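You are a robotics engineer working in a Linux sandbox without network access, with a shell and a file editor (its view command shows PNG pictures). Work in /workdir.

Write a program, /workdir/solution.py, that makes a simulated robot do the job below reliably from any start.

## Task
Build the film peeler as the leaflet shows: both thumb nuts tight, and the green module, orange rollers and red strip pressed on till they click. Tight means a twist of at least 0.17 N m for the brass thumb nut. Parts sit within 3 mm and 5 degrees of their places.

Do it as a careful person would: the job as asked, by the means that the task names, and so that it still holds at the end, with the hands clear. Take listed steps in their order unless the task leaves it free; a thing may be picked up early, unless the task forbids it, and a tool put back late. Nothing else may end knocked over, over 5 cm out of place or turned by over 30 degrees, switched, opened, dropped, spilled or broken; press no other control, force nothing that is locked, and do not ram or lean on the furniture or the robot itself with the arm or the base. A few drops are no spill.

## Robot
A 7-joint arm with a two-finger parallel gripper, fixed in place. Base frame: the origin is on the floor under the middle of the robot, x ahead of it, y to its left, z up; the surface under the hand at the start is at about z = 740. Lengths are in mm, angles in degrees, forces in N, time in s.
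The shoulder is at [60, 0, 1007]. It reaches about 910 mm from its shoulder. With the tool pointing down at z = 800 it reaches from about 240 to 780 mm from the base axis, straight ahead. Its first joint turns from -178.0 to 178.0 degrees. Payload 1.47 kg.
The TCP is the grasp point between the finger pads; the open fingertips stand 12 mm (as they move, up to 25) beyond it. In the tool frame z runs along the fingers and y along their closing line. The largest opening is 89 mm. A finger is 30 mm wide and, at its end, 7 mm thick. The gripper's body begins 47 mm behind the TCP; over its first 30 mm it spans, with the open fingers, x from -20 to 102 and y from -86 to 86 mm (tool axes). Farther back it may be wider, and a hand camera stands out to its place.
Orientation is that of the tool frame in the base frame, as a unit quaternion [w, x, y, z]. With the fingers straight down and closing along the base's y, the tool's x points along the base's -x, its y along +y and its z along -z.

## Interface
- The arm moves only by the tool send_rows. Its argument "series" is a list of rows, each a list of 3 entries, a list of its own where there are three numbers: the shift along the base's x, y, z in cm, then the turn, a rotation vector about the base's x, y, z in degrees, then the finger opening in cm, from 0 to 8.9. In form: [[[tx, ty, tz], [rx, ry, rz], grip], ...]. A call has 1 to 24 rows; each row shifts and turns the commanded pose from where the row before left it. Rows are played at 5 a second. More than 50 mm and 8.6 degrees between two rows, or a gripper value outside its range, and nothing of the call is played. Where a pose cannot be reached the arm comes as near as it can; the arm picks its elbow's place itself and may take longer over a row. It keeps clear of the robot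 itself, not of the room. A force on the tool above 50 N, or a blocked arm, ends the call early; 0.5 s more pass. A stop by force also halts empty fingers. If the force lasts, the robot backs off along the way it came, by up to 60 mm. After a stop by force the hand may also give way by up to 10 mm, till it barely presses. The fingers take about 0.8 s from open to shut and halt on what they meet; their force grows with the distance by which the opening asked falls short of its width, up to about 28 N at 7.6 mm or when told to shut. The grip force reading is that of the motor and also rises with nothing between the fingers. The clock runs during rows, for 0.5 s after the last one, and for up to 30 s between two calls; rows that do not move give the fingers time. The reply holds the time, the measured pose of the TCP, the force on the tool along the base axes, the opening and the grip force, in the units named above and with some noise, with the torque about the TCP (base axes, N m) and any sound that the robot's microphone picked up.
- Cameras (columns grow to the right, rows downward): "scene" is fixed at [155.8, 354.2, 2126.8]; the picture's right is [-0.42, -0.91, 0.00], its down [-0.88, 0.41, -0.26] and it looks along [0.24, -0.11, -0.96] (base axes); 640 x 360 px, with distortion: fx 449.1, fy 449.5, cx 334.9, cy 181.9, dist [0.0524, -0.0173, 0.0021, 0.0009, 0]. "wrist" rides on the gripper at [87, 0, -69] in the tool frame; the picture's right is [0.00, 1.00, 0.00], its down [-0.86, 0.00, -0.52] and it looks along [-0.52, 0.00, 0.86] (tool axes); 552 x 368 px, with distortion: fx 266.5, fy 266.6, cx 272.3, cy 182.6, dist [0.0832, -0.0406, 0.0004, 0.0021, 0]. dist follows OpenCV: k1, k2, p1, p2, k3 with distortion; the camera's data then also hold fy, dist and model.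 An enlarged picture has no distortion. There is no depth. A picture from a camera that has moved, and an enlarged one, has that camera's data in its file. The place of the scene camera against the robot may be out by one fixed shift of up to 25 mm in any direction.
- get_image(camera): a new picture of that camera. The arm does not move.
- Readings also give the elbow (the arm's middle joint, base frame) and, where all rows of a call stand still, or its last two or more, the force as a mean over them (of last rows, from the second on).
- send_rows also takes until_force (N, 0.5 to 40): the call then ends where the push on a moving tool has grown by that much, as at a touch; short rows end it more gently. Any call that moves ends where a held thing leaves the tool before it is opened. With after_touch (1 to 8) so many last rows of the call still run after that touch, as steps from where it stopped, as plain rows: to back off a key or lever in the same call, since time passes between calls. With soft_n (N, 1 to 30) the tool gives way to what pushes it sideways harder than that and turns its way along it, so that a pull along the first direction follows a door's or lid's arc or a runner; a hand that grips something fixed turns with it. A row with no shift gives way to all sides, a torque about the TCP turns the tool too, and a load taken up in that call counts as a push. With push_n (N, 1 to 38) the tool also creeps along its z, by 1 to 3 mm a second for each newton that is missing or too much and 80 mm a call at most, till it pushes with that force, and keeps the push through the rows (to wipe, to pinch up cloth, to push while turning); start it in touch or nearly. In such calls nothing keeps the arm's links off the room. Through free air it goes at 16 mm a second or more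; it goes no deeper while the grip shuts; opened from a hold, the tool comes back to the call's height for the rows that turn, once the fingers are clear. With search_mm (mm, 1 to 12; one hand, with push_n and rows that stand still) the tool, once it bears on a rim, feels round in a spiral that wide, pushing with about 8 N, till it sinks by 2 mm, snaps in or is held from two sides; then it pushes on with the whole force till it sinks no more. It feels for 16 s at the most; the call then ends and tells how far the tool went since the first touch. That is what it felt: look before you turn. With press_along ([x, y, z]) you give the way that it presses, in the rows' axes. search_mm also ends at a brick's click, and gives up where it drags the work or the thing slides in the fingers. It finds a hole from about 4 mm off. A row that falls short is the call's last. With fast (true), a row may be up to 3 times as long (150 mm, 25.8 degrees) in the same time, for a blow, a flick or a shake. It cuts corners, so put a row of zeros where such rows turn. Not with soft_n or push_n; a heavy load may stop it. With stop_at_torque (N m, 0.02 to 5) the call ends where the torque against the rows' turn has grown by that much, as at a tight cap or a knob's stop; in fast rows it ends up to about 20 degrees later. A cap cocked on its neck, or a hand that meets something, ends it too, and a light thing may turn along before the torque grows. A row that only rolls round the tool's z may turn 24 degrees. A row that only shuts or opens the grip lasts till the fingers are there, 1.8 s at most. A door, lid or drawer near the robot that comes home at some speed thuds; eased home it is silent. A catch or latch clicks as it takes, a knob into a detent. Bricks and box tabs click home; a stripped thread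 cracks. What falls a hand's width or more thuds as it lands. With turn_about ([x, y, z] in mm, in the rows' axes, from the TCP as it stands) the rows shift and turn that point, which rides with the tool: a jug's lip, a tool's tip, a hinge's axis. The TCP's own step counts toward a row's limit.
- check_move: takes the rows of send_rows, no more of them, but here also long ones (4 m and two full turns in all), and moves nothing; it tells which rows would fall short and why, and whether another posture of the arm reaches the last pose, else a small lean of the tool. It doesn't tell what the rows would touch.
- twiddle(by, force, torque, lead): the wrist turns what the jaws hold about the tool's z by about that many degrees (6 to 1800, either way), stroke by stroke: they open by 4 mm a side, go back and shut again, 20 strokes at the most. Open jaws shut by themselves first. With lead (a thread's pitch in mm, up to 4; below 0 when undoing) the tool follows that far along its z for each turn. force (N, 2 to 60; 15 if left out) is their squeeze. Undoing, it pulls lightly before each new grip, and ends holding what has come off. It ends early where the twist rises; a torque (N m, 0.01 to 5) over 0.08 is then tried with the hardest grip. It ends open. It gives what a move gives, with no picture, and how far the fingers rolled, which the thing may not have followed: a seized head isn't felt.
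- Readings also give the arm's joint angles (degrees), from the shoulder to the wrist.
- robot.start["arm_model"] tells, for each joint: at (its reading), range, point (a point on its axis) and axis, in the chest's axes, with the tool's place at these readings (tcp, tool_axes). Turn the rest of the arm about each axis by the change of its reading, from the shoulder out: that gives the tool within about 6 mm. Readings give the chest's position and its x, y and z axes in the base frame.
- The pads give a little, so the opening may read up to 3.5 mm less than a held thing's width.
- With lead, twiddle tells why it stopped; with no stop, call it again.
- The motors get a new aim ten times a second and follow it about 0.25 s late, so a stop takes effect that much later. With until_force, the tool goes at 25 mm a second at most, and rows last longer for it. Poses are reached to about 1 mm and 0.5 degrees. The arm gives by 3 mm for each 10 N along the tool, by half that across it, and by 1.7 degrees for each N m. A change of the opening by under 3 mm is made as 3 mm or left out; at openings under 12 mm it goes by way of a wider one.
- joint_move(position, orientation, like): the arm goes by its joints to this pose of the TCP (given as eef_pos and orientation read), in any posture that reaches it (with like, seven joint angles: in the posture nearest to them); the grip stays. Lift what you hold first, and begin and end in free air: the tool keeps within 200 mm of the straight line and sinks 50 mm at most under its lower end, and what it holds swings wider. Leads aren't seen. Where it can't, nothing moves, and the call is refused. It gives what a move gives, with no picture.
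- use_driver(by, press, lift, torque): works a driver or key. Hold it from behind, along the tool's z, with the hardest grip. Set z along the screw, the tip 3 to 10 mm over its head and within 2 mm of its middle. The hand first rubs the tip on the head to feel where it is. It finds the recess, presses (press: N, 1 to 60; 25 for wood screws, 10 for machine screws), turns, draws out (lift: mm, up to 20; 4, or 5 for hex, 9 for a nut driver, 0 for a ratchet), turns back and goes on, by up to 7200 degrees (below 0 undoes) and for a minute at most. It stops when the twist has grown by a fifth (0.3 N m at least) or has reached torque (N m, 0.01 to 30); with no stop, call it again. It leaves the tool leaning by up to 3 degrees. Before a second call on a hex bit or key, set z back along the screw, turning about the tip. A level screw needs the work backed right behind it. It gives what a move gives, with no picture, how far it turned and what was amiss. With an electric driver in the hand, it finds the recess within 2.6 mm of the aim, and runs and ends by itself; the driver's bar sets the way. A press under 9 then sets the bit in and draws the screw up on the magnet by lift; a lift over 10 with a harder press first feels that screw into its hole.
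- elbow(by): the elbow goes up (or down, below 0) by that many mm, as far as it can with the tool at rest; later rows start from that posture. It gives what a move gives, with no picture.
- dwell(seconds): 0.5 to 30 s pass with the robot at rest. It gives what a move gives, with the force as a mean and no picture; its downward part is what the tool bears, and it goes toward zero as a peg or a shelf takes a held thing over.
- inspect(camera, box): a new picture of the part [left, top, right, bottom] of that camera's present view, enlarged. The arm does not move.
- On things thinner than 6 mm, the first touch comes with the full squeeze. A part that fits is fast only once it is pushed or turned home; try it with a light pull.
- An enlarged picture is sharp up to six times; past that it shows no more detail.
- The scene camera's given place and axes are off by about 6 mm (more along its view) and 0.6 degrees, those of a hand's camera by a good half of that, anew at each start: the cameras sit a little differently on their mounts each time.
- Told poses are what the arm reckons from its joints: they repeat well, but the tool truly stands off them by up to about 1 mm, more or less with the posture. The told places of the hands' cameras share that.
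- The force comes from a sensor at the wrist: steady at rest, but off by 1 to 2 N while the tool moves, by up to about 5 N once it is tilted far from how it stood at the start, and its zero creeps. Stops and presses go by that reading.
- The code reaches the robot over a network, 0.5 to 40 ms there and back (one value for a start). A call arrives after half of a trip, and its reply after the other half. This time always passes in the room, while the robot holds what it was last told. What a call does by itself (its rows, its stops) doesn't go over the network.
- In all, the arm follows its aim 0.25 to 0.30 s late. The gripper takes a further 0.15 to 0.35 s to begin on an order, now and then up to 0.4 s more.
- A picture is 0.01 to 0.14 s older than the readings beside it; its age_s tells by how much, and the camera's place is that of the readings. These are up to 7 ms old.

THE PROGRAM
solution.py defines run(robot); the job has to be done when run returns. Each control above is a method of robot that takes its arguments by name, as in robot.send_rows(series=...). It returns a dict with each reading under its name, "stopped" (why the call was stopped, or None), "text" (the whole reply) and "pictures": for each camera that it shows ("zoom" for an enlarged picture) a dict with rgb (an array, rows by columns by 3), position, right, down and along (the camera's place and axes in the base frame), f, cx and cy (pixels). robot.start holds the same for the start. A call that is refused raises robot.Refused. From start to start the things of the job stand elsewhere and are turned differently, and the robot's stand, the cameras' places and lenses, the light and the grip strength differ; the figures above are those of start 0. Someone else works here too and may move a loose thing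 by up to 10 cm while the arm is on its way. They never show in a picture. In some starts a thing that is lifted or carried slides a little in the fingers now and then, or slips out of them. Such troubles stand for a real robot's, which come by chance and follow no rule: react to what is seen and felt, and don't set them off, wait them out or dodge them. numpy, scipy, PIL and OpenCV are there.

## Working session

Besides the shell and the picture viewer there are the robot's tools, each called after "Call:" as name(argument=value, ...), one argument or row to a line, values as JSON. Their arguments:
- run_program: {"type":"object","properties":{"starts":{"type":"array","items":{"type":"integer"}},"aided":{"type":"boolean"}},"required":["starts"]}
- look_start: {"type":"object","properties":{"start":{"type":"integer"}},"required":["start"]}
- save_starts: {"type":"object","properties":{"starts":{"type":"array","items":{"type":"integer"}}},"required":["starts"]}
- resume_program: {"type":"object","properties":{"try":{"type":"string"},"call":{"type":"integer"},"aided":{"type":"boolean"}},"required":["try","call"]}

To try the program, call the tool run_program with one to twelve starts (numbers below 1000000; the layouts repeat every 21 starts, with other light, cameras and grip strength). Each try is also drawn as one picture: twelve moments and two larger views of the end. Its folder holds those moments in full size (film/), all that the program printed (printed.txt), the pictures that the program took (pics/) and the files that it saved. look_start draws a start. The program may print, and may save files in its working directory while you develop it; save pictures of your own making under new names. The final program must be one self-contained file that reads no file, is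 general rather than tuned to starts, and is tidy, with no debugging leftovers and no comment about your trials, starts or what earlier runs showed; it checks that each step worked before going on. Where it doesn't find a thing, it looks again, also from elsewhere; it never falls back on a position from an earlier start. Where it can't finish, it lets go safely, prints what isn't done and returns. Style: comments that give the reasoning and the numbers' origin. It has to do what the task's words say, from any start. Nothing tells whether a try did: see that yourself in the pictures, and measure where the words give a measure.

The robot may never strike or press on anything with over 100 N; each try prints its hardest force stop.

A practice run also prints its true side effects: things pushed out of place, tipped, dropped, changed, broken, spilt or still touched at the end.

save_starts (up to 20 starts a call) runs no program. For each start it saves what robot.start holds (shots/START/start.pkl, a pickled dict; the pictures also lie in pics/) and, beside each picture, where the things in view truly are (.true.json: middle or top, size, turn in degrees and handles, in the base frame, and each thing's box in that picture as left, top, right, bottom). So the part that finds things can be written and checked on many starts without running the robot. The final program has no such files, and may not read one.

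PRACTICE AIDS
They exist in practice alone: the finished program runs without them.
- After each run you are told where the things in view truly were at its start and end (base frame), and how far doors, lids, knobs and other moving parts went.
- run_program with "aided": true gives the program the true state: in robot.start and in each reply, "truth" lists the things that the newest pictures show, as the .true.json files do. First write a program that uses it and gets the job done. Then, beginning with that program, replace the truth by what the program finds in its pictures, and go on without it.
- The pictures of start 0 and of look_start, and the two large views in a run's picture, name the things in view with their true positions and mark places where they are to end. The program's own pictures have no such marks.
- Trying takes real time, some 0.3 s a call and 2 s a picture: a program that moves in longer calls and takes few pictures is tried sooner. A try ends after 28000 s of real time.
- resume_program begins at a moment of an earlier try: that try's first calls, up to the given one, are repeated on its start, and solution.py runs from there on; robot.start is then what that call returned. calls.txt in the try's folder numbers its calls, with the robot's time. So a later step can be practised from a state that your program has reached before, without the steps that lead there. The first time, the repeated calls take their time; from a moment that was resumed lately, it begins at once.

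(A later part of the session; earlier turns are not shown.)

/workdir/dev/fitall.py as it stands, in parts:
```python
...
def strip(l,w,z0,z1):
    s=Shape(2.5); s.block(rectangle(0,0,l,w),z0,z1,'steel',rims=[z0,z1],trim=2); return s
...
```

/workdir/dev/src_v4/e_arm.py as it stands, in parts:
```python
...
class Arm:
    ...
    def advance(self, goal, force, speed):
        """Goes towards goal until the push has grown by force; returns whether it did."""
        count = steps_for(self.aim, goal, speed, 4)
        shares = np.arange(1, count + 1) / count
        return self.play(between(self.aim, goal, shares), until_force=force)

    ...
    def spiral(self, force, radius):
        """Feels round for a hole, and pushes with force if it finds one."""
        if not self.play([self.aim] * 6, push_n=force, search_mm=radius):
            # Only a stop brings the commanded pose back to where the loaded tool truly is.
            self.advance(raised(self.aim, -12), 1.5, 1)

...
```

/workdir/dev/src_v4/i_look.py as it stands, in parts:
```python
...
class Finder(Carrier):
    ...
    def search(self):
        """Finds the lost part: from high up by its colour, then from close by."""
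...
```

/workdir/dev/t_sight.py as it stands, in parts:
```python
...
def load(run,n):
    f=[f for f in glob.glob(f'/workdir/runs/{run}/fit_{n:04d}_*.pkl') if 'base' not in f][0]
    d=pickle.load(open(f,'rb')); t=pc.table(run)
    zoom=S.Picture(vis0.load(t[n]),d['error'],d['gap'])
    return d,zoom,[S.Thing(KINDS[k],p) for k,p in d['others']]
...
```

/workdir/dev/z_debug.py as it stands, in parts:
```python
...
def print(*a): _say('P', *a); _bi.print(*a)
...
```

Call:
run_program(
  starts=[0,3,4,5,7,8,9,10,11,27,34,38],
)

```text
start 0: the program ran to its end; ended at 1057 s after 440 calls; force stops 0; side effects: none; picture: runs/015_start0/film.png
truly, at the start (base frame, mm): servo frame middle [422.0, 535.0, 752.0], turned -129.0 degrees; clamp bar middle [629.0, 497.0, 744.0], turned -74.0 degrees; blue servo middle [720.0, 229.0, 757.0], turned -69.0 degrees; black pinch roller middle [707.0, 61.0, 750.0], turned 150.0 degrees; blue servo middle [712.0, -44.0, 757.0], turned 73.0 degrees; black pinch roller middle [539.0, 45.0, 750.0], turned -130.0 degrees; blue servo middle [346.0, 89.0, 757.0], turned 51.0 degrees; black pinch roller middle [380.0, 213.0, 750.0], turned 133.0 degrees; blue servo middle [668.0, -2.0, 757.0], turned -103.0 degrees; black pinch roller middle [703.0, 110.0, 750.0], turned -103.0 degrees; brass thumb nut middle [685.0, 345.0, 747.0], turned 33.0 degrees; brass thumb nut middle [726.0, 461.0, 747.0], turned 7.0 degrees; orange drive roller middle [697.0, -146.0, 750.0], turned -162.0 degrees; orange drive roller middle [620.0, 55.0, 750.0], turned -133.0 degrees; orange drive roller middle [495.0, -87.0, 750.0], turned 37.0 degrees; orange drive roller middle [307.0, -81.0, 750.0], turned -50.0 degrees
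truly, at the end (base frame, mm): servo frame middle [520.0, 220.0, 768.0], turned -90.0 degrees; clamp bar middle [509.0, 221.0, 784.0], turned -90.0 degrees; blue servo middle [520.0, 202.0, 773.0], turned -91.0 degrees; black pinch roller middle [551.0, 165.0, 795.0], turned 147.0 degrees; blue servo middle [519.0, 165.0, 773.0], turned -90.0 degrees; black pinch roller middle [552.0, 238.0, 795.0], turned -154.0 degrees; blue servo middle [520.0, 276.0, 773.0], turned -90.0 degrees; black pinch roller middle [552.0, 276.0, 795.0], turned 100.0 degrees; blue servo middle [520.0, 239.0, 773.0], turned -90.0 degrees; black pinch roller middle [552.0, 202.0, 795.0], turned -120.0 degrees; brass thumb nut middle [510.0, 310.0, 795.0], turned -51.0 degrees; brass thumb nut middle [509.0, 130.0, 795.0], turned -20.0 degrees; orange drive roller middle [527.0, 165.0, 795.0], turned -133.0 degrees; orange drive roller middle [528.0, 276.0, 795.0], turned -136.0 degrees; orange drive roller middle [528.0, 239.0, 795.0], turned 49.0 degrees; orange drive roller middle [528.0, 202.0, 795.0], turned -25.0 degrees
The film peeler is built.

start 3: the program ran to its end; ended at 1004 s after 411 calls; force stops 0; side effects: none; picture: runs/015_start3/film.png
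truly, at the start (base frame, mm): servo frame middle [492.0, 389.0, 752.0], turned -90.0 degrees; clamp bar middle [657.0, 457.0, 744.0], turned -88.0 degrees; blue servo middle [582.0, 329.0, 757.0], turned -95.0 degrees; black pinch roller middle [714.0, -124.0, 750.0], turned 154.0 degrees; blue servo middle [641.0, -38.0, 757.0], turned -143.0 degrees; black pinch roller middle [694.0, -11.0, 750.0], turned 131.0 degrees; blue servo middle [579.0, -70.0, 757.0], turned 39.0 degrees; black pinch roller middle [630.0, -197.0, 750.0], turned -155.0 degrees; blue servo middle [788.0, -122.0, 757.0], turned 3.0 degrees; black pinch roller middle [482.0, -248.0, 750.0], turned 24.0 degrees; brass thumb nut middle [706.0, 552.0, 747.0], turned -81.0 degrees; brass thumb nut middle [702.0, 493.0, 747.0], turned 165.0 degrees; orange drive roller middle [450.0, 92.0, 750.0], turned 178.0 degrees; orange drive roller middle [513.0, 32.0, 750.0], turned 38.0 degrees; orange drive roller middle [361.0, -39.0, 750.0], turned 39.0 degrees; orange drive roller middle [631.0, -122.0, 750.0], turned -41.0 degrees
truly, at the end (base frame, mm): servo frame middle [570.0, 170.0, 768.0], turned -90.0 degrees; clamp bar middle [560.0, 171.0, 784.0], turned -90.0 degrees; blue servo middle [570.0, 225.0, 773.0], turned -90.0 degrees; black pinch roller middle [602.0, 189.0, 795.0], turned 175.0 degrees; blue servo middle [570.0, 189.0, 773.0], turned -90.0 degrees; black pinch roller middle [602.0, 225.0, 795.0], turned 128.0 degrees; blue servo middle [571.0, 152.0, 773.0], turned -90.0 degrees; black pinch roller middle [603.0, 152.0, 795.0], turned -141.0 degrees; blue servo middle [570.0, 115.0, 773.0], turned -90.0 degrees; black pinch roller middle [602.0, 115.0, 795.0], turned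 10.0 degrees; brass thumb nut middle [560.0, 80.0, 795.0], turned -63.0 degrees; brass thumb nut middle [560.0, 260.0, 795.0], turned 108.0 degrees; orange drive roller middle [578.0, 188.0, 795.0], turned 166.0 degrees; orange drive roller middle [578.0, 225.0, 795.0], turned 35.0 degrees; orange drive roller middle [578.0, 115.0, 795.0], turned 44.0 degrees; orange drive roller middle [579.0, 152.0, 795.0], turned -26.0 degrees
Setback: the fingers shut to 0.0 mm at the pinch roller.
The film peeler is built.

start 4: the program ran to its end; ended at 1041 s after 422 calls; force stops 0; side effects: none; picture: runs/015_start4/film.png
truly, at the start (base frame, mm): servo frame middle [507.0, 416.0, 752.0], turned 82.0 degrees; clamp bar middle [772.0, 468.0, 744.0], turned -25.0 degrees; blue servo middle [583.0, -178.0, 757.0], turned -109.0 degrees; black pinch roller middle [428.0, -161.0, 750.0], turned 94.0 degrees; blue servo middle [607.0, 10.0, 757.0], turned -78.0 degrees; black pinch roller middle [776.0, -187.0, 750.0], turned 16.0 degrees; blue servo middle [469.0, 7.0, 757.0], turned 179.0 degrees; black pinch roller middle [479.0, 104.0, 750.0], turned 173.0 degrees; blue servo middle [698.0, -123.0, 757.0], turned -149.0 degrees; black pinch roller middle [691.0, -181.0, 750.0], turned 28.0 degrees; brass thumb nut middle [622.0, 576.0, 747.0], turned 80.0 degrees; brass thumb nut middle [470.0, 209.0, 747.0], turned 109.0 degrees; orange drive roller middle [698.0, 16.0, 750.0], turned 159.0 degrees; orange drive roller middle [581.0, -103.0, 750.0], turned -101.0 degrees; orange drive roller middle [886.0, -86.0, 750.0], turned 180.0 degrees; orange drive roller middle [769.0, -80.0, 750.0], turned -163.0 degrees
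truly, at the end (base frame, mm): servo frame middle [571.0, 170.0, 768.0], turned -90.0 degrees; clamp bar middle [560.0, 171.0, 784.0], turned 90.0 degrees; blue servo middle [571.0, 115.0, 773.0], turned -91.0 degrees; black pinch roller middle [603.0, 152.0, 795.0], turned 111.0 degrees; blue servo middle [570.0, 225.0, 773.0], turned -90.0 degrees; black pinch roller middle [603.0, 115.0, 795.0], turned 52.0 degrees; blue servo middle [571.0, 189.0, 773.0], turned -90.0 degrees; black pinch roller middle [603.0, 225.0, 795.0], turned 168.0 degrees; blue servo middle [571.0, 152.0, 773.0], turned -89.0 degrees; black pinch roller middle [602.0, 189.0, 795.0], turned 35.0 degrees; brass thumb nut middle [560.0, 80.0, 795.0], turned 41.0 degrees; brass thumb nut middle [560.0, 260.0, 795.0], turned 21.0 degrees; orange drive roller middle [578.0, 225.0, 795.0], turned 162.0 degrees; orange drive roller middle [579.0, 189.0, 795.0], turned -94.0 degrees; orange drive roller middle [579.0, 115.0, 795.0], turned -132.0 degrees; orange drive roller middle [579.0, 152.0, 795.0], turned -159.0 degrees
The film peeler is built.

start 5: the program ran to its end; ended at 913 s after 352 calls; force stops 0; side effects: none; picture: runs/015_start5/film.png
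truly, at the start (base frame, mm): servo frame middle [391.0, 352.0, 752.0], turned -9.0 degrees; clamp bar middle [541.0, 460.0, 744.0], turned -8.0 degrees; blue servo middle [702.0, -38.0, 757.0], turned 34.0 degrees; black pinch roller middle [621.0, -90.0, 750.0], turned -68.0 degrees; blue servo middle [581.0, -4.0, 757.0], turned 18.0 degrees; black pinch roller middle [417.0, -132.0, 750.0], turned 85.0 degrees; blue servo middle [639.0, -150.0, 757.0], turned -158.0 degrees; black pinch roller middle [663.0, 37.0, 750.0], turned -33.0 degrees; blue servo middle [731.0, -175.0, 757.0], turned -81.0 degrees; black pinch roller middle [582.0, -171.0, 750.0], turned -70.0 degrees; brass thumb nut middle [654.0, 378.0, 747.0], turned -179.0 degrees; brass thumb nut middle [762.0, 430.0, 747.0], turned -41.0 degrees; orange drive roller middle [445.0, 97.0, 750.0], turned -41.0 degrees; orange drive roller middle [697.0, 116.0, 750.0], turned -73.0 degrees; orange drive roller middle [355.0, 10.0, 750.0], turned -139.0 degrees; orange drive roller middle [467.0, -184.0, 750.0], turned 51.0 degrees
truly, at the end (base frame, mm): servo frame middle [520.0, 170.0, 768.0], turned -90.0 degrees; clamp bar middle [510.0, 170.0, 784.0], turned 90.0 degrees; blue servo middle [519.0, 189.0, 773.0], turned -90.0 degrees; black pinch roller middle [552.0, 189.0, 795.0], turned -60.0 degrees; blue servo middle [520.0, 226.0, 773.0], turned -90.0 degrees; black pinch roller middle [552.0, 152.0, 795.0], turned 100.0 degrees; blue servo middle [520.0, 152.0, 773.0], turned -90.0 degrees; black pinch roller middle [552.0, 225.0, 795.0], turned -39.0 degrees; blue servo middle [519.0, 115.0, 773.0], turned -90.0 degrees; black pinch roller middle [552.0, 116.0, 795.0], turned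 -56.0 degrees; brass thumb nut middle [510.0, 260.0, 795.0], turned 93.0 degrees; brass thumb nut middle [509.0, 80.0, 795.0], turned -95.0 degrees; orange drive roller middle [528.0, 226.0, 795.0], turned -50.0 degrees; orange drive roller middle [527.0, 189.0, 795.0], turned -107.0 degrees; orange drive roller middle [528.0, 152.0, 795.0], turned -138.0 degrees; orange drive roller middle [527.0, 115.0, 795.0], turned 81.0 degrees
The film peeler is built.

start 7: the program ran to its end; ended at 984 s after 389 calls; force stops 0; side effects: none; picture: runs/015_start7/film.png
truly, at the start (base frame, mm): servo frame middle [369.0, 422.0, 752.0], turned -178.0 degrees; clamp bar middle [594.0, 432.0, 744.0], turned -94.0 degrees; blue servo middle [656.0, -36.0, 757.0], turned 68.0 degrees; black pinch roller middle [588.0, -38.0, 750.0], turned 140.0 degrees; blue servo middle [675.0, 105.0, 757.0], turned -20.0 degrees; black pinch roller middle [619.0, -157.0, 750.0], turned 46.0 degrees; blue servo middle [408.0, 164.0, 757.0], turned 173.0 degrees; black pinch roller middle [715.0, -195.0, 750.0], turned -60.0 degrees; blue servo middle [383.0, -167.0, 757.0], turned 113.0 degrees; black pinch roller middle [497.0, -79.0, 750.0], turned -112.0 degrees; brass thumb nut middle [726.0, 455.0, 747.0], turned -69.0 degrees; brass thumb nut middle [703.0, 392.0, 747.0], turned 66.0 degrees; orange drive roller middle [510.0, -172.0, 750.0], turned 151.0 degrees; orange drive roller middle [666.0, -108.0, 750.0], turned -55.0 degrees; orange drive roller middle [608.0, -107.0, 750.0], turned -124.0 degrees; orange drive roller middle [358.0, 40.0, 750.0], turned 96.0 degrees
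truly, at the end (base frame, mm): servo frame middle [520.0, 170.0, 768.0], turned -90.0 degrees; clamp bar middle [510.0, 170.0, 784.0], turned -90.0 degrees; blue servo middle [520.0, 152.0, 773.0], turned -91.0 degrees; black pinch roller middle [553.0, 225.0, 795.0], turned 138.0 degrees; blue servo middle [520.0, 226.0, 773.0], turned -90.0 degrees; black pinch roller middle [552.0, 152.0, 795.0], turned 51.0 degrees; blue servo middle [521.0, 189.0, 773.0], turned -90.0 degrees; black pinch roller middle [552.0, 115.0, 795.0], turned -31.0 degrees; blue servo middle [520.0, 115.0, 773.0], turned -90.0 degrees; black pinch roller middle [552.0, 189.0, 795.0], turned -103.0 degrees; brass thumb nut middle [510.0, 80.0, 795.0], turned -110.0 degrees; brass thumb nut middle [510.0, 260.0, 795.0], turned -20.0 degrees; orange drive roller middle [528.0, 115.0, 795.0], turned 170.0 degrees; orange drive roller middle [528.0, 152.0, 795.0], turned -42.0 degrees; orange drive roller middle [529.0, 189.0, 795.0], turned -109.0 degrees; orange drive roller middle [528.0, 226.0, 795.0], turned 83.0 degrees
Setback: the arm was stopped in row 17: the held thing left the tool.
The film peeler is built.

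start 8: the program ran to its end; ended at 1033 s after 421 calls; force stops 0; side effects: none; picture: runs/015_start8/film.png
truly, at the start (base frame, mm): servo frame middle [410.0, 342.0, 752.0], turned 180.0 degrees; clamp bar middle [536.0, 554.0, 744.0], turned -35.0 degrees; blue servo middle [387.0, 66.0, 757.0], turned 19.0 degrees; black pinch roller middle [681.0, 388.0, 750.0], turned -132.0 degrees; blue servo middle [702.0, 62.0, 757.0], turned -22.0 degrees; black pinch roller middle [628.0, -15.0, 750.0], turned -171.0 degrees; blue servo middle [403.0, -58.0, 757.0], turned 98.0 degrees; black pinch roller middle [563.0, -8.0, 750.0], turned 102.0 degrees; blue servo middle [724.0, -168.0, 757.0], turned -92.0 degrees; black pinch roller middle [604.0, -116.0, 750.0], turned 74.0 degrees; brass thumb nut middle [700.0, 499.0, 747.0], turned -68.0 degrees; brass thumb nut middle [617.0, 372.0, 747.0], turned -59.0 degrees; orange drive roller middle [381.0, -141.0, 750.0], turned -159.0 degrees; orange drive roller middle [621.0, -68.0, 750.0], turned 2.0 degrees; orange drive roller middle [675.0, -169.0, 750.0], turned -23.0 degrees; orange drive roller middle [522.0, -223.0, 750.0], turned 39.0 degrees
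truly, at the end (base frame, mm): servo frame middle [520.0, 170.0, 768.0], turned -90.0 degrees; clamp bar middle [509.0, 170.0, 784.0], turned 90.0 degrees; blue servo middle [520.0, 188.0, 773.0], turned -90.0 degrees; black pinch roller middle [552.0, 115.0, 795.0], turned -162.0 degrees; blue servo middle [520.0, 225.0, 773.0], turned -90.0 degrees; black pinch roller middle [552.0, 188.0, 795.0], turned -151.0 degrees; blue servo middle [520.0, 115.0, 773.0], turned -90.0 degrees; black pinch roller middle [552.0, 225.0, 795.0], turned 106.0 degrees; blue servo middle [520.0, 151.0, 773.0], turned -90.0 degrees; black pinch roller middle [552.0, 152.0, 795.0], turned 78.0 degrees; brass thumb nut middle [509.0, 80.0, 795.0], turned -109.0 degrees; brass thumb nut middle [510.0, 260.0, 795.0], turned -147.0 degrees; orange drive roller middle [528.0, 188.0, 795.0], turned -136.0 degrees; orange drive roller middle [528.0, 225.0, 795.0], turned 2.0 degrees; orange drive roller middle [528.0, 151.0, 795.0], turned -10.0 degrees; orange drive roller middle [528.0, 115.0, 795.0], turned 151.0 degrees
Setback: the fingers shut to 0.0 mm at the green module.
Setback: the arm was stopped in row 11: the held thing left the tool.
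The film peeler is built.

start 9: the program ran to its end; ended at 1026 s after 413 calls; force stops 0; side effects: none; picture: runs/015_start9/film.png
truly, at the start (base frame, mm): servo frame middle [597.0, 496.0, 752.0], turned 105.0 degrees; clamp bar middle [705.0, 431.0, 744.0], turned -88.0 degrees; blue servo middle [566.0, -16.0, 757.0], turned -139.0 degrees; black pinch roller middle [423.0, 242.0, 750.0], turned -35.0 degrees; blue servo middle [624.0, -91.0, 757.0], turned 23.0 degrees; black pinch roller middle [507.0, 75.0, 750.0], turned 18.0 degrees; blue servo middle [533.0, -63.0, 757.0], turned 82.0 degrees; black pinch roller middle [696.0, 38.0, 750.0], turned -45.0 degrees; blue servo middle [743.0, -94.0, 757.0], turned 10.0 degrees; black pinch roller middle [460.0, -89.0, 750.0], turned 46.0 degrees; brass thumb nut middle [708.0, 568.0, 747.0], turned 119.0 degrees; brass thumb nut middle [441.0, 525.0, 747.0], turned -35.0 degrees; orange drive roller middle [621.0, 73.0, 750.0], turned 94.0 degrees; orange drive roller middle [670.0, -117.0, 750.0], turned -1.0 degrees; orange drive roller middle [792.0, 56.0, 750.0], turned -148.0 degrees; orange drive roller middle [569.0, -174.0, 750.0], turned 152.0 degrees
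truly, at the end (base frame, mm): servo frame middle [570.0, 220.0, 768.0], turned -90.0 degrees; clamp bar middle [559.0, 220.0, 784.0], turned -90.0 degrees; blue servo middle [570.0, 275.0, 773.0], turned -90.0 degrees; black pinch roller middle [602.0, 239.0, 795.0], turned -65.0 degrees; blue servo middle [570.0, 238.0, 773.0], turned -90.0 degrees; black pinch roller middle [602.0, 275.0, 795.0], turned 8.0 degrees; blue servo middle [570.0, 165.0, 773.0], turned -89.0 degrees; black pinch roller middle [602.0, 202.0, 795.0], turned -56.0 degrees; blue servo middle [570.0, 202.0, 773.0], turned -90.0 degrees; black pinch roller middle [602.0, 165.0, 795.0], turned 65.0 degrees; brass thumb nut middle [560.0, 130.0, 795.0], turned -48.0 degrees; brass thumb nut middle [559.0, 310.0, 795.0], turned -147.0 degrees; orange drive roller middle [578.0, 275.0, 795.0], turned 90.0 degrees; orange drive roller middle [578.0, 238.0, 795.0], turned 13.0 degrees; orange drive roller middle [578.0, 202.0, 795.0], turned -160.0 degrees; orange drive roller middle [578.0, 165.0, 795.0], turned 99.0 degrees
The film peeler is built.

start 10: the program ran to its end; ended at 966 s after 382 calls; force stops 0; side effects: none; picture: runs/015_start10/film.png
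truly, at the start (base frame, mm): servo frame middle [694.0, 281.0, 752.0], turned -60.0 degrees; clamp bar middle [559.0, 106.0, 744.0], turned -108.0 degrees; blue servo middle [566.0, -367.0, 757.0], turned 29.0 degrees; black pinch roller middle [634.0, 26.0, 750.0], turned 25.0 degrees; blue servo middle [413.0, -418.0, 757.0], turned 84.0 degrees; black pinch roller middle [646.0, -202.0, 750.0], turned 73.0 degrees; blue servo middle [366.0, -311.0, 757.0], turned -111.0 degrees; black pinch roller middle [709.0, -504.0, 750.0], turned 142.0 degrees; blue servo middle [596.0, -464.0, 757.0], turned 137.0 degrees; black pinch roller middle [410.0, -519.0, 750.0], turned -75.0 degrees; brass thumb nut middle [667.0, 143.0, 747.0], turned -23.0 degrees; brass thumb nut middle [488.0, 286.0, 747.0], turned 133.0 degrees; orange drive roller middle [554.0, -267.0, 750.0], turned -22.0 degrees; orange drive roller middle [511.0, -463.0, 750.0], turned 123.0 degrees; orange drive roller middle [655.0, -421.0, 750.0], turned -129.0 degrees; orange drive roller middle [433.0, -350.0, 750.0], turned -158.0 degrees
truly, at the end (base frame, mm): servo frame middle [520.0, -130.0, 768.0], turned -90.0 degrees; clamp bar middle [509.0, -130.0, 784.0], turned 90.0 degrees; blue servo middle [519.0, -75.0, 773.0], turned -90.0 degrees; black pinch roller middle [552.0, -112.0, 795.0], turned 22.0 degrees; blue servo middle [520.0, -112.0, 773.0], turned -90.0 degrees; black pinch roller middle [552.0, -75.0, 795.0], turned 99.0 degrees; blue servo middle [521.0, -148.0, 773.0], turned -90.0 degrees; black pinch roller middle [552.0, -185.0, 795.0], turned -149.0 degrees; blue servo middle [521.0, -186.0, 773.0], turned -90.0 degrees; black pinch roller middle [552.0, -148.0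, 795.0], turned -22.0 degrees; brass thumb nut middle [509.0, -40.0, 795.0], turned -94.0 degrees; brass thumb nut middle [510.0, -220.0, 795.0], turned 66.0 degrees; orange drive roller middle [527.0, -75.0, 795.0], turned 55.0 degrees; orange drive roller middle [529.0, -148.0, 795.0], turned 161.0 degrees; orange drive roller middle [529.0, -186.0, 795.0], turned -85.0 degrees; orange drive roller middle [528.0, -112.0, 795.0], turned -108.0 degrees
The film peeler is built.

start 11: the program ran to its end; ended at 941 s after 380 calls; force stops 0; side effects: none; picture: runs/015_start11/film.png
truly, at the start (base frame, mm): servo frame middle [783.0, 344.0, 752.0], turned -173.0 degrees; clamp bar middle [458.0, 208.0, 744.0], turned -20.0 degrees; blue servo middle [380.0, -282.0, 757.0], turned -71.0 degrees; black pinch roller middle [396.0, -71.0, 750.0], turned -2.0 degrees; blue servo middle [475.0, -214.0, 757.0], turned 75.0 degrees; black pinch roller middle [591.0, -257.0, 750.0], turned 99.0 degrees; blue servo middle [642.0, -275.0, 757.0], turned 178.0 degrees; black pinch roller middle [381.0, -348.0, 750.0], turned 3.0 degrees; blue servo middle [566.0, -425.0, 757.0], turned -13.0 degrees; black pinch roller middle [462.0, -267.0, 750.0], turned -78.0 degrees; brass thumb nut middle [610.0, 252.0, 747.0], turned -95.0 degrees; brass thumb nut middle [704.0, 100.0, 747.0], turned -51.0 degrees; orange drive roller middle [838.0, -286.0, 750.0], turned -6.0 degrees; orange drive roller middle [636.0, -203.0, 750.0], turned 109.0 degrees; orange drive roller middle [703.0, -192.0, 750.0], turned 111.0 degrees; orange drive roller middle [554.0, -191.0, 750.0], turned -137.0 degrees
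truly, at the end (base frame, mm): servo frame middle [520.0, -30.0, 768.0], turned -90.0 degrees; clamp bar middle [509.0, -29.0, 784.0], turned -90.0 degrees; blue servo middle [521.0, -48.0, 773.0], turned -90.0 degrees; black pinch roller middle [552.0, 25.0, 795.0], turned 21.0 degrees; blue servo middle [520.0, 25.0, 773.0], turned -90.0 degrees; black pinch roller middle [552.0, -11.0, 795.0], turned 119.0 degrees; blue servo middle [521.0, -11.0, 773.0], turned -90.0 degrees; black pinch roller middle [552.0, -85.0, 795.0], turned 48.0 degrees; blue servo middle [521.0, -85.0, 773.0], turned -89.0 degrees; black pinch roller middle [552.0, -48.0, 795.0], turned -52.0 degrees; brass thumb nut middle [510.0, -120.0, 795.0], turned -165.0 degrees; brass thumb nut middle [510.0, 60.0, 795.0], turned -156.0 degrees; orange drive roller middle [529.0, -85.0, 795.0], turned 35.0 degrees; orange drive roller middle [529.0, -11.0, 795.0], turned 128.0 degrees; orange drive roller middle [529.0, -48.0, 795.0], turned 130.0 degrees; orange drive roller middle [528.0, 25.0, 795.0], turned -119.0 degrees
The film peeler is built.

start 27: the program ran to its end; ended at 963 s after 387 calls; force stops 0; side effects: none; picture: runs/015_start27/film.png
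truly, at the start (base frame, mm): servo frame middle [515.0, 527.0, 752.0], turned -88.0 degrees; clamp bar middle [591.0, 659.0, 744.0], turned 89.0 degrees; blue servo middle [415.0, 3.0, 757.0], turned -111.0 degrees; black pinch roller middle [535.0, -117.0, 750.0], turned -50.0 degrees; blue servo middle [399.0, 204.0, 757.0], turned 167.0 degrees; black pinch roller middle [580.0, 16.0, 750.0], turned -110.0 degrees; blue servo middle [394.0, 119.0, 757.0], turned 64.0 degrees; black pinch roller middle [689.0, -55.0, 750.0], turned 96.0 degrees; blue servo middle [636.0, 107.0, 757.0], turned -111.0 degrees; black pinch roller middle [481.0, 19.0, 750.0], turned 164.0 degrees; brass thumb nut middle [366.0, 499.0, 747.0], turned 76.0 degrees; brass thumb nut middle [323.0, 444.0, 747.0], turned 101.0 degrees; orange drive roller middle [470.0, 93.0, 750.0], turned -50.0 degrees; orange drive roller middle [521.0, 120.0, 750.0], turned -172.0 degrees; orange drive roller middle [621.0, -42.0, 750.0], turned -93.0 degrees; orange drive roller middle [758.0, -110.0, 750.0], turned 129.0 degrees
truly, at the end (base frame, mm): servo frame middle [520.0, 270.0, 768.0], turned -90.0 degrees; clamp bar middle [509.0, 271.0, 784.0], turned 90.0 degrees; blue servo middle [519.0, 215.0, 773.0], turned -91.0 degrees; black pinch roller middle [551.0, 215.0, 795.0], turned -99.0 degrees; blue servo middle [520.0, 326.0, 773.0], turned -90.0 degrees; black pinch roller middle [552.0, 326.0, 795.0], turned -108.0 degrees; blue servo middle [520.0, 252.0, 773.0], turned -90.0 degrees; black pinch roller middle [552.0, 252.0, 795.0], turned 102.0 degrees; blue servo middle [520.0, 289.0, 773.0], turned -90.0 degrees; black pinch roller middle [552.0, 289.0, 795.0], turned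 167.0 degrees; brass thumb nut middle [508.0, 181.0, 795.0], turned -30.0 degrees; brass thumb nut middle [510.0, 361.0, 795.0], turned -22.0 degrees; orange drive roller middle [527.0, 289.0, 795.0], turned -59.0 degrees; orange drive roller middle [528.0, 326.0, 795.0], turned 146.0 degrees; orange drive roller middle [528.0, 252.0, 795.0], turned -86.0 degrees; orange drive roller middle [527.0, 215.0, 795.0], turned 108.0 degrees
Setback: the arm was stopped in row 3: the arm was blocked.
The film peeler is built.

start 34: the program ran to its end; ended at 1051 s after 421 calls; force stops 0; side effects: none; picture: runs/015_start34/film.png
truly, at the start (base frame, mm): servo frame middle [709.0, 422.0, 752.0], turned -137.0 degrees; clamp bar middle [513.0, 396.0, 744.0], turned -69.0 degrees; blue servo middle [518.0, 96.0, 757.0], turned -51.0 degrees; black pinch roller middle [743.0, 31.0, 750.0], turned 160.0 degrees; blue servo middle [733.0, -166.0, 757.0], turned 24.0 degrees; black pinch roller middle [680.0, -230.0, 750.0], turned 96.0 degrees; blue servo middle [729.0, -29.0, 757.0], turned -41.0 degrees; black pinch roller middle [722.0, -107.0, 750.0], turned -30.0 degrees; blue servo middle [590.0, -78.0, 757.0], turned -92.0 degrees; black pinch roller middle [546.0, -170.0, 750.0], turned -90.0 degrees; brass thumb nut middle [446.0, 208.0, 747.0], turned -48.0 degrees; brass thumb nut middle [631.0, 553.0, 747.0], turned -155.0 degrees; orange drive roller middle [666.0, -151.0, 750.0], turned 175.0 degrees; orange drive roller middle [487.0, -121.0, 750.0], turned -145.0 degrees; orange drive roller middle [456.0, 74.0, 750.0], turned -152.0 degrees; orange drive roller middle [488.0, 1.0, 750.0], turned -27.0 degrees
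truly, at the end (base frame, mm): servo frame middle [620.0, 170.0, 768.0], turned -90.0 degrees; clamp bar middle [610.0, 170.0, 784.0], turned -90.0 degrees; blue servo middle [621.0, 226.0, 773.0], turned -90.0 degrees; black pinch roller middle [653.0, 225.0, 795.0], turned 159.0 degrees; blue servo middle [621.0, 116.0, 773.0], turned -90.0 degrees; black pinch roller middle [653.0, 115.0, 795.0], turned 21.0 degrees; blue servo middle [620.0, 189.0, 773.0], turned -90.0 degrees; black pinch roller middle [652.0, 189.0, 795.0], turned -24.0 degrees; blue servo middle [621.0, 152.0, 773.0], turned -90.0 degrees; black pinch roller middle [653.0, 152.0, 795.0], turned -68.0 degrees; brass thumb nut middle [610.0, 260.0, 795.0], turned -136.0 degrees; brass thumb nut middle [610.0, 80.0, 795.0], turned 113.0 degrees; orange drive roller middle [629.0, 152.0, 795.0], turned -167.0 degrees; orange drive roller middle [629.0, 116.0, 795.0], turned -131.0 degrees; orange drive roller middle [629.0, 226.0, 795.0], turned -166.0 degrees; orange drive roller middle [628.0, 189.0, 795.0], turned -24.0 degrees
The film peeler is built.

start 38: the program ran to its end; ended at 991 s after 389 calls; force stops 0; side effects: none; picture: runs/015_start38/film.png
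truly, at the start (base frame, mm): servo frame middle [579.0, 572.0, 752.0], turned 82.0 degrees; clamp bar middle [685.0, 431.0, 744.0], turned 91.0 degrees; blue servo middle [760.0, 191.0, 757.0], turned -163.0 degrees; black pinch roller middle [601.0, -12.0, 750.0], turned 168.0 degrees; blue servo middle [668.0, -9.0, 757.0], turned 47.0 degrees; black pinch roller middle [745.0, -71.0, 750.0], turned -33.0 degrees; blue servo middle [607.0, -75.0, 757.0], turned -84.0 degrees; black pinch roller middle [496.0, -38.0, 750.0], turned 21.0 degrees; blue servo middle [354.0, 163.0, 757.0], turned -165.0 degrees; black pinch roller middle [648.0, -126.0, 750.0], turned 174.0 degrees; brass thumb nut middle [673.0, 612.0, 747.0], turned -116.0 degrees; brass thumb nut middle [482.0, 437.0, 747.0], turned -7.0 degrees; orange drive roller middle [679.0, 43.0, 750.0], turned 71.0 degrees; orange drive roller middle [739.0, 79.0, 750.0], turned -90.0 degrees; orange drive roller middle [759.0, 24.0, 750.0], turned 21.0 degrees; orange drive roller middle [582.0, 57.0, 750.0], turned -79.0 degrees
truly, at the end (base frame, mm): servo frame middle [570.0, 220.0, 768.0], turned -90.0 degrees; clamp bar middle [559.0, 219.0, 784.0], turned 90.0 degrees; blue servo middle [571.0, 165.0, 773.0], turned -90.0 degrees; black pinch roller middle [602.0, 274.0, 795.0], turned 171.0 degrees; blue servo middle [570.0, 238.0, 773.0], turned -90.0 degrees; black pinch roller middle [602.0, 201.0, 795.0], turned -24.0 degrees; blue servo middle [570.0, 201.0, 773.0], turned -90.0 degrees; black pinch roller middle [602.0, 238.0, 795.0], turned 25.0 degrees; blue servo middle [570.0, 275.0, 773.0], turned -90.0 degrees; black pinch roller middle [602.0, 165.0, 795.0], turned -168.0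 degrees; brass thumb nut middle [560.0, 130.0, 795.0], turned -114.0 degrees; brass thumb nut middle [559.0, 310.0, 795.0], turned -111.0 degrees; orange drive roller middle [578.0, 238.0, 795.0], turned 74.0 degrees; orange drive roller middle [578.0, 201.0, 795.0], turned -98.0 degrees; orange drive roller middle [579.0, 165.0, 795.0], turned 44.0 degrees; orange drive roller middle [578.0, 275.0, 795.0], turned -75.0 degrees
The film peeler is built.
```

```bash
cd /workdir; grep -n -B14 -A12 'was blocked' runs/015_start27/log.txt | grep -v 'get_image\|inspect' | cut -c1-260 | head -60
```

```text
264-N    at -0.71
265-N    home -0.71
266- #149 send2 t255  [519.7, 215.1, 793.4] F [-0.1, -0.1, 0.5] g 24.8 j [3, 24, 23, 119, -14, 40, 35]  
267- #150 send4 t257  [519.8, 214.8, 837.8] F [-0.3, -0.1, 0.2] g 24.8 j [2, 19, 25, 118, -11, 46, 32]  
270-  fit servo [-0.03  0.    0.77  0.26 -0.24  0.16] score 0.91 n102 l0
271-choose -> bar(589,660,740 y89 l0 s0.85) FETCH w13.6 at0 op24 tilt60 roll38 end60 left0 cost9.1 cpu0
272- #153 send24 t262  [587.5, 562.2, 817.1] F [-0.5, -0.1, 0.6] g 24.8 j [-3, 89, 72, 78, -40, 19, -51]  
275-  fit clamp bar [-0.05  0.11 -0.    0.    0.   -0.04] score 0.85 n291 l0
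276-approach -> ok cpu0
277-TAKE bar(590,658,740 y89 l0 s0.85) FETCH w13.6 at0 op24 tilt60 roll38 end60 left0 cost8.5
278: #156 send3 t264  [588.1, 611.5, 793.5] F [-0.6, -0.2, 0.3] g 24.8 j [8, 94, 74, 63, -38, 21, -56] STOP row 3: the arm was blocked ['the forearm leant on something, up to 46 N', 'stops so far: 1']
279:P Setback: the arm was stopped in row 3: the arm was blocked.
280-SEARCH bar(590,658,740 y89 l0 s0.85)
281- #157 send7 t266  [588.7, 611.6, 915.1] F [-0.8, -0.3, 0.7] g 24.8 j [5, 81, 74, 68, -35, 25, -47]  ['stops so far: 1']
282-UNTWIST 
283- #158 send3 t267  [588.5, 611.4, 958.6] F [-0.9, 0.1, 0.4] g 88.8 j [5, 77, 75, 68, -34, 28, -45]  ['stops so far: 1']
284- #159 join t270  [354.6, 340.5, 999.7] F [-0.3, -0.4, 0.2] g 88.8 j [40, -5, 9, 117, 1, 68, -1]  ['stops so far: 1']
285- #160 send16 t274  [499.4, 623.6, 979.3] F [-0.3, -0.5, -0.2] g 88.8 j [63, 38, -4, 77, -43, 36, 68]  ['stops so far: 1']
287-LOOK_ROUND [589.21 656.47 749.52]
288- #162 send3 t275  [502.9, 623.7, 957.8] F [-0.3, -0.4, 0.1] g 88.8 j [63, 40, -5, 77, -44, 34, 70]  ['stops so far: 1']
291- #165 send9 t277  [543.7, 599.6, 965.0] F [-0.8, 0.0, -0.1] g 88.8 j [34, 39, 22, 82, -28, 23, 18]  ['stops so far: 1']
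```

```bash
cd /workdir; cat > dev/ins.py <<'E'
"ins.py RUNGLOB kind : compact insertion records"
import re,glob,sys
for f in sorted(glob.glob(f'/workdir/runs/{sys.argv[1]}/log.txt')):
    cur=None
    for l in open(f):
        if l.startswith('INSERT'): cur=[f.split('/')[-2][9:]] if sys.argv[2] in l else None; continue
        if cur is None: continue
        m=re.match(r" #(\d+) (\w+) t\d+ (\{.*?\})? ?\[(.*?)\] F \[(.*?)\]",l)
        if m:
            F=[float(v) for v in m.group(5).split(',')]
            if len(cur)==1: cur.append('#'+m.group(1))
            o=m.group(3)
            if o:
                o=eval(o); s='u%g'%o['until_force'] if 'until_force' in o else 'P%g/%s'%(o['push_n'],o.get('search_mm')) if 'push_n' in o else 'tw%g'%o['by']
                w=re.search(r'first touch: (\[.*?\])',l)
                cur.append(s+('' if 'STOP' in l else '-')+('[F%.0f,%.0f,%.0f]'%tuple(F) if max(map(abs,F))>5 else '')+('*' if 'snap' in l else '')+(w.group(1).replace(' ','') if w else ''))
            elif F[2]>3: cur.append('mv[F%.0f]'%F[2])
        elif l.startswith('N    sight'):
            v=re.search(r'\[(.*?)\] (\S+) \[(.*?)\] (\S+)',l); p=[float(x) for x in v.group(1).split()]
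            if abs(p[2])>1.5 or float(v.group(2))<0.55 or float(v.group(4))<0.55: cur.append('S(z%.1f %s %s)'%(p[2],v.group(2),v.group(4)))
        elif l.startswith(('N    at','N    home')): cur.append(l.split()[1][0].replace('a','@')+'%.1f'%float(l.split()[2]))
        if l.startswith(('choose','P ','SEARCH','LOOK')): print(' '.join(cur), l[:50].strip() if l[0]!='c' and 'built' not in l else ''); cur=None
E
for k in module frame bar nut strip; do echo == $k; python3 dev/ins.py '015*' $k | cut -c1-220; done
```

```text
== module
0 #61 u3 @6.2 u8 @5.6 P30/2*[0.0,0.0,-6.0] @-0.7 h-0.7 
10 #48 u3 @7.3 u8 @5.6 P30/2*[0.0,0.1,-6.1] @-0.7 h-0.7 
11 #55 u3 @7.5 u8 @5.8 P30/2*[-0.2,-0.2,-6.3] @-0.9 h-0.9 
27 #59 u3 @7.0 u8 @6.0 P30/2*[0.0,-0.1,-6.1] @-0.5 h-0.5 
3 #48 u3 @7.8 u8 @6.3 P30/2*[0.4,-0.1,-6.1] @-0.1 h-0.1 
34 #48 u3 @7.6 u8 @7.1 P30/2*[-0.3,-0.3,-7.1] @-0.8 h-0.8 
38 #49 u3 @6.6 u8 @6.1 P30/2*[0.1,0.0,-6.0] @-0.1 h-0.1 
4 #48 u3 @7.3 u8 @6.9 P30/2*[-0.1,-0.2,-7.3] @-0.9 h-0.9 
5 #48 u3 @7.0 u8 @5.3 P30/2*[-0.2,0.1,-6.1] @-1.0 h-1.0 
7 #48 u3 @6.1 u8 @4.8 P30/2*[-0.3,0.0,-6.0] @-1.7 h-1.7 
8 #69 u3 @6.5 u8 @5.8 P30/2*[0.0,0.1,-6.0] @-0.6 h-0.6 
9 #48 u3 @6.2 u8 @5.3 P30/2*[0.1,0.0,-6.1] @-1.3 h-1.3 
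== frame
0 #76 u3- u3 @-0.8 h-0.8 
10 #63 u3- u3 @-0.7 h-0.7 
11 #82 u3- u3 @-0.7 h-0.7 
27 #75 u3 @27.7 u8- u8 @-0.8 h-0.8 
3 #63 u3- u3 @-0.9 h-0.9 
34 #74 u3- u3 @-0.1 h-0.1 
38 #76 u3- u3 @-0.4 h-0.4 
4 #64 u3- u3 @-0.7 h-0.7 
5 #63 u3- u3 @-0.6 h-0.6 
7 #63 u3- u3 @-1.0 h-1.0 
8 #84 u3 @41.4 u8- u8 @-0.6 h-0.6 
9 #74 u3- u3 @-0.7 h-0.7 
== bar
0 #208 S(z-4.2 0.88 0.97) u3 @-1.5 h-1.5 
10 #161 u3 @3.1 h3.1 
11 #175 u3 @2.8 h2.8 
27 #190 u3 @2.2 h2.2 
3 #166 u3 @1.3 h1.3 
34 #199 S(z-3.0 0.8 0.93) u3 @0.4 h0.4 
38 #181 u3 @2.8 h2.8 
4 #178 S(z-3.5 0.79 0.95) u3 @-1.2 h-1.2 
5 #146 u3 @1.1 h1.1 
7 #170 u3 @2.1 h2.1 
8 #180 S(z-3.8 0.66 0.9) u3 @15.4 u8 @0.1 h0.1 
9 #182 u3 @2.2 h2.2 
== nut
0 #234 u3 @10.0 u8 @5.0 tw1800- tw1800- tw1800 tw90 h-1.0 
0 #280 u3 @5.0 tw1800- tw1800- tw1800 tw90 h-1.8 
10 #177 u3 @10.5 u8 @10.1 P8/2-[F-1,2,6][0.2,0.0,-0.6] u1.5 @5.2 tw1800- tw1800- tw1800 tw90 h1.2 
10 #199 u3 @9.9 u8 @5.3 tw1800- tw1800- tw1800 tw90 h-0.1 
11 #191 u3 @5.8 tw1800- tw1800- tw1800 tw90 h0.6 
11 #210 u3 @5.4 tw1800- tw1800- tw1800 tw90 h1.9 
27 #205 u3 @9.7 u8 @5.3 tw1800- tw1800- tw1800 tw90 h0.5 
27 #225 u3 @5.5 tw1800- tw1800- tw1800 tw90 h0.9 
3 #192 u3 @9.7 u8 @5.0 tw1800- tw1800- tw1800 tw90 h-1.9 
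3 #225 u3 @5.3 tw1800- tw1800- tw1800 tw90 h-2.4 
34 #214 u3 @6.0 tw1800- tw1800- tw1800 tw90 h1.1 
34 #244 u3 @5.8 tw1800- tw1800- tw1800 tw1800 tw90 h0.6 
38 #197 u3 @6.0 tw1800- tw1800- tw1800 tw90 h-0.1 
38 #229 u3 @5.8 tw1800- tw1800- tw1800 tw1800 tw90 h-2.8 
4 #194 u3 @5.7 tw1800- tw1800- tw1800 tw90 h1.9 
4 #224 u3 @10.0 u8 @5.3 tw1800- tw1800- tw1800 tw90 h-2.3 
5 #161 u3 @9.5 u8 @4.9 tw1800- tw1800- tw1800 tw90 h-1.6 
5 #192 u3 @5.6 tw1800- tw1800- tw1800 tw90 h-2.0 
7 #198 u3 @5.7 tw1800- tw1800- tw1800 tw90 h1.4 
7 #228 u3 @9.7 u8 @5.4 tw1800- tw1800- tw1800 tw90 h-0.8 
8 #197 u3 @10.1 u8 @4.6 tw1800- tw1800- tw1800 tw90 h-3.1 
8 #228 u3 @9.8 u8 @5.2 tw1800- tw1800- tw1800 tw90 h0.0 
9 #198 u3 @5.9 tw1800- tw1800- tw1800 tw90 h1.8 
9 #230 u3 @10.1 u8 @5.2 tw1800- tw1800- tw1800 tw90 h2.2 
== strip
0 #431 u3 @0.3 u12 u20* h-1.1 
10 #373 u3 @1.9 u12 u20* h-1.5 
11 #371 u3 @0.1 u12 u20* h-1.4 
27 #377 u3 @3.4 u8 @0.4 u12 u20* h-0.9 
3 #402 u3 @0.3 u12 u20* h-1.4 
34 #411 u3 @0.6 u12 u20 u30* h-1.0 
38 #380 u3 @0.5 u12 u20* h-1.0 
4 #411 u3 @3.3 u8 @-0.2 u12 u20 u30* h-1.7 
5 #343 u3 @0.6 u12 u20* h-0.9 
7 #379 S(z-1.9 0.89 1.0) u3 @2.3 u12 u20 u30* h-0.9 
8 #412 S(z-2.4 0.81 1.0) u3 @-0.2 u12 u20* h-1.6 
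9 #402 u3 @-0.1 u12 u20 u30* h-1.6 
```

```bash
cd /workdir; grep -l 'leant' runs/*/log.txt runs/*/calls.txt 2>/dev/null; cat runs/01[45]*/log.txt | grep -o "\['[^]]*\]$" | sed 's/[-0-9.]\+/N/g' | cut -c1-110 | sort | uniq -c | sort -rn | head -20; grep -A22 -m1 'UNTWIST' runs/015_start27/log.txt | tail -1; awk '/^ #158 /,/^ #183 /' runs/015_start27/log.txt | grep -v 'get_image\|inspect\|N    c' | cut -c1-150 | tail -22; sed -n 150,158p runs/015_start27/calls.txt | cut -c1-300
```

```text
runs/015_start27/log.txt
    190 ['fingers rolled: N', 'strokes: N']
    147 ['stops so far: N']
     85 ['heard: snap']
      8 ['stops so far: N', 'fingers rolled: N', 'strokes: N']
      6 ['stops so far: N, the hardest at N N']
      3 ['heard: snap', 'stops so far: N']
      2 ['heard: snap', 'stops so far: N, the hardest at N N']
      1 ['the forearm leant on something, up to N N', 'stops so far: N']
N    c [-1.78  4.37 -3.08] 90 1.34 -> [-1.49  2.94 -3.2 ] 90 0.46 902 4.31 True False
 #162 send3 t275  [502.9, 623.7, 957.8] F [-0.3, -0.4, 0.1] g 88.8 j [63, 40, -5, 77, -44, 34, 70]  ['stops so far: 1']
 #165 send9 t277  [543.7, 599.6, 965.0] F [-0.8, 0.0, -0.1] g 88.8 j [34, 39, 22, 82, -28, 23, 18]  ['stops so far: 1']
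 #168 send9 t280  [575.3, 566.1, 958.0] F [-0.9, 0.1, 0.2] g 88.8 j [6, 54, 55, 79, -20, 28, -34]  ['stops so far: 1']
look_round -> bar(590,658,740 y-91 l0 s0.95) cpu5
choose -> bar(590,658,740 y-91 l0 s0.95) FETCH w13.6 at28 op24 tilt40 roll39 end40 left0 cost9.0 cpu0
 #171 send10 t288  [587.5, 561.9, 845.4] F [-0.5, 0.0, 0.3] g 24.4 j [10, 66, 52, 71, -22, 32, -45]  ['stops so far: 1']
  fit clamp bar [-0.58  0.84  0.   -0.    0.   -0.16] score 0.87 n287 l0
approach -> ok cpu0
TAKE bar(590,658,740 y-91 l0 s0.87) FETCH w13.6 at28 op24 tilt40 roll39 end40 left0 cost9.0
 #174 send3 t290  [589.4, 607.0, 792.5] F [-1.0, -0.3, 0.6] g 24.4 j [21, 78, 49, 53, -22, 35, -47]  ['stops so far: 1']
 #175 send8 t292 {'until_force': 3} [590.2, 626.1, 769.6] F [0.0, -0.1, 0.8] g 24.4 j [28, 84, 48, 40, -21, 38, -50]  ['stops so far: 1']
 #176 send2 t293  [590.4, 626.0, 769.6] F [-0.1, 0.0, 0.3] g 14.0 j [28, 84, 48, 40, -21, 38, -50]  ['stops so far: 1']
SET_DOWN ('bar(460,540,740 y-57 l0 s1.00)', 73)
 #177 send14 t296  [477.8, 513.4, 781.8] F [-0.7, 0.2, 0.0] g 14.0 j [-1, 72, 62, 84, -24, 46, -75]  ['stops so far: 1']
 #178 send15 t300 {'until_force': 3} [478.5, 513.5, 769.8] F [-0.1, -0.1, 1.0] g 14.0 j [-1, 74, 61, 83, -25, 46, -76] STOP row 13: touch ['stops so f
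 #179 send8 t301 {'until_force': 5} [478.5, 513.4, 769.8] F [-0.2, 0.0, 1.3] g 14.0 j [-1, 73, 61, 83, -25, 46, -76] STOP row 5: touch ['stops so far:
 #180 send2 t302  [478.5, 513.4, 769.8] F [-0.1, 0.0, 0.8] g 28.1 j [-1, 73, 61, 83, -25, 46, -76]  ['stops so far: 1']
 #181 send4 t304  [493.8, 489.5, 804.9] F [-0.2, 0.2, 0.3] g 28.1 j [-5, 70, 64, 84, -23, 50, -77]  ['stops so far: 1']
choose -> bar(460,540,740 y-57 l0 s1.00) FIT w13.6 at0 op20 tilt0 roll70 end0 left0 cost1.2 cpu0
UNTWIST 
 #182 send9 t306  [494.4, 489.4, 967.9] F [-0.7, 0.2, 0.4] g 20.0 j [-6, 58, 71, 78, -16, 64, -72]  ['stops so far: 1']
 #183 join t308  [359.1, 336.7, 999.7] F [0.4, 0.0, 0.2] g 20.0 j [39, -5, 9, 117, 1, 68, 0]  ['stops so far: 1']
150 256.7 s send_rows
151 256.7 s get_image
152 256.7 s inspect
153 262.2 s send_rows
154 262.3 s get_image
155 262.3 s inspect
156 263.8 s send_rows
157 265.8 s send_rows
158 267.4 s send_rows
```

```bash
cd /workdir; python3 - <<'E'
import pickle,numpy as np
d=pickle.load(open('shots/6/start.pkl','rb')); m=d['arm_model']
np.set_printoptions(precision=1,suppress=True)
print(type(m)); 
import json; print(json.dumps(m,default=lambda a:np.round(a,2).tolist())[:1800]); print(d['joint angles'],d['elbow'],d['chest position'])
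E
grep -h 'TAKE' runs/01[45]*/log.txt | grep -o 'tilt-\?[0-9]*' | sort | uniq -c | sort -k2.5n | tr '\n' ' '
```

```text
<class 'dict'>
{"at": [70.84, -19.05, -37.75, 115.65, -11.75, 79.83, -143.29], "range": [[-175.0, 175.0], [-116.0, 118.0], [-175.0, 175.0], [-3.0, 181.0], [-175.0, 175.0], [-95.0, 178.0], [-175.0, 175.0]], "point": [[60.0, 0.0, 0.0], [60.0, 0.0, 0.0], [28.6, -90.3, 277.0], [71.9, -63.8, 290.5], [362.2, 133.2, 304.7], [362.2, 133.2, 304.7], [423.1, 178.6, 207.7]], "axis": [[0.0, 0.0, 1.0], [-0.9446, 0.3282, 0.0], [-0.1071, -0.3083, 0.9453], [-0.5569, 0.8062, 0.1998], [0.7888, 0.5887, -0.1766], [-0.5982, 0.8014, -0.0006], [0.0003, -0.0005, -1.0]], "slides": [false, false, false, false, false, false, false], "tcp": [423.2, 178.6, 57.9], "tool_axes": [[-1.0, -0.0005, -0.0003], [-0.0005, 1.0, -0.0005], [0.0003, -0.0005, -1.0]]}
[70.8, -19.0, -37.8, 115.6, -11.7, 79.8, -143.3] [72.0, -63.9, 1297.9] [0.1, -0.1, 1006.9]
      1 tilt6       4 tilt60       9 tilt20       9 tilt40       9 tilt50      17 tilt30      23 tilt10     466 tilt0 
```

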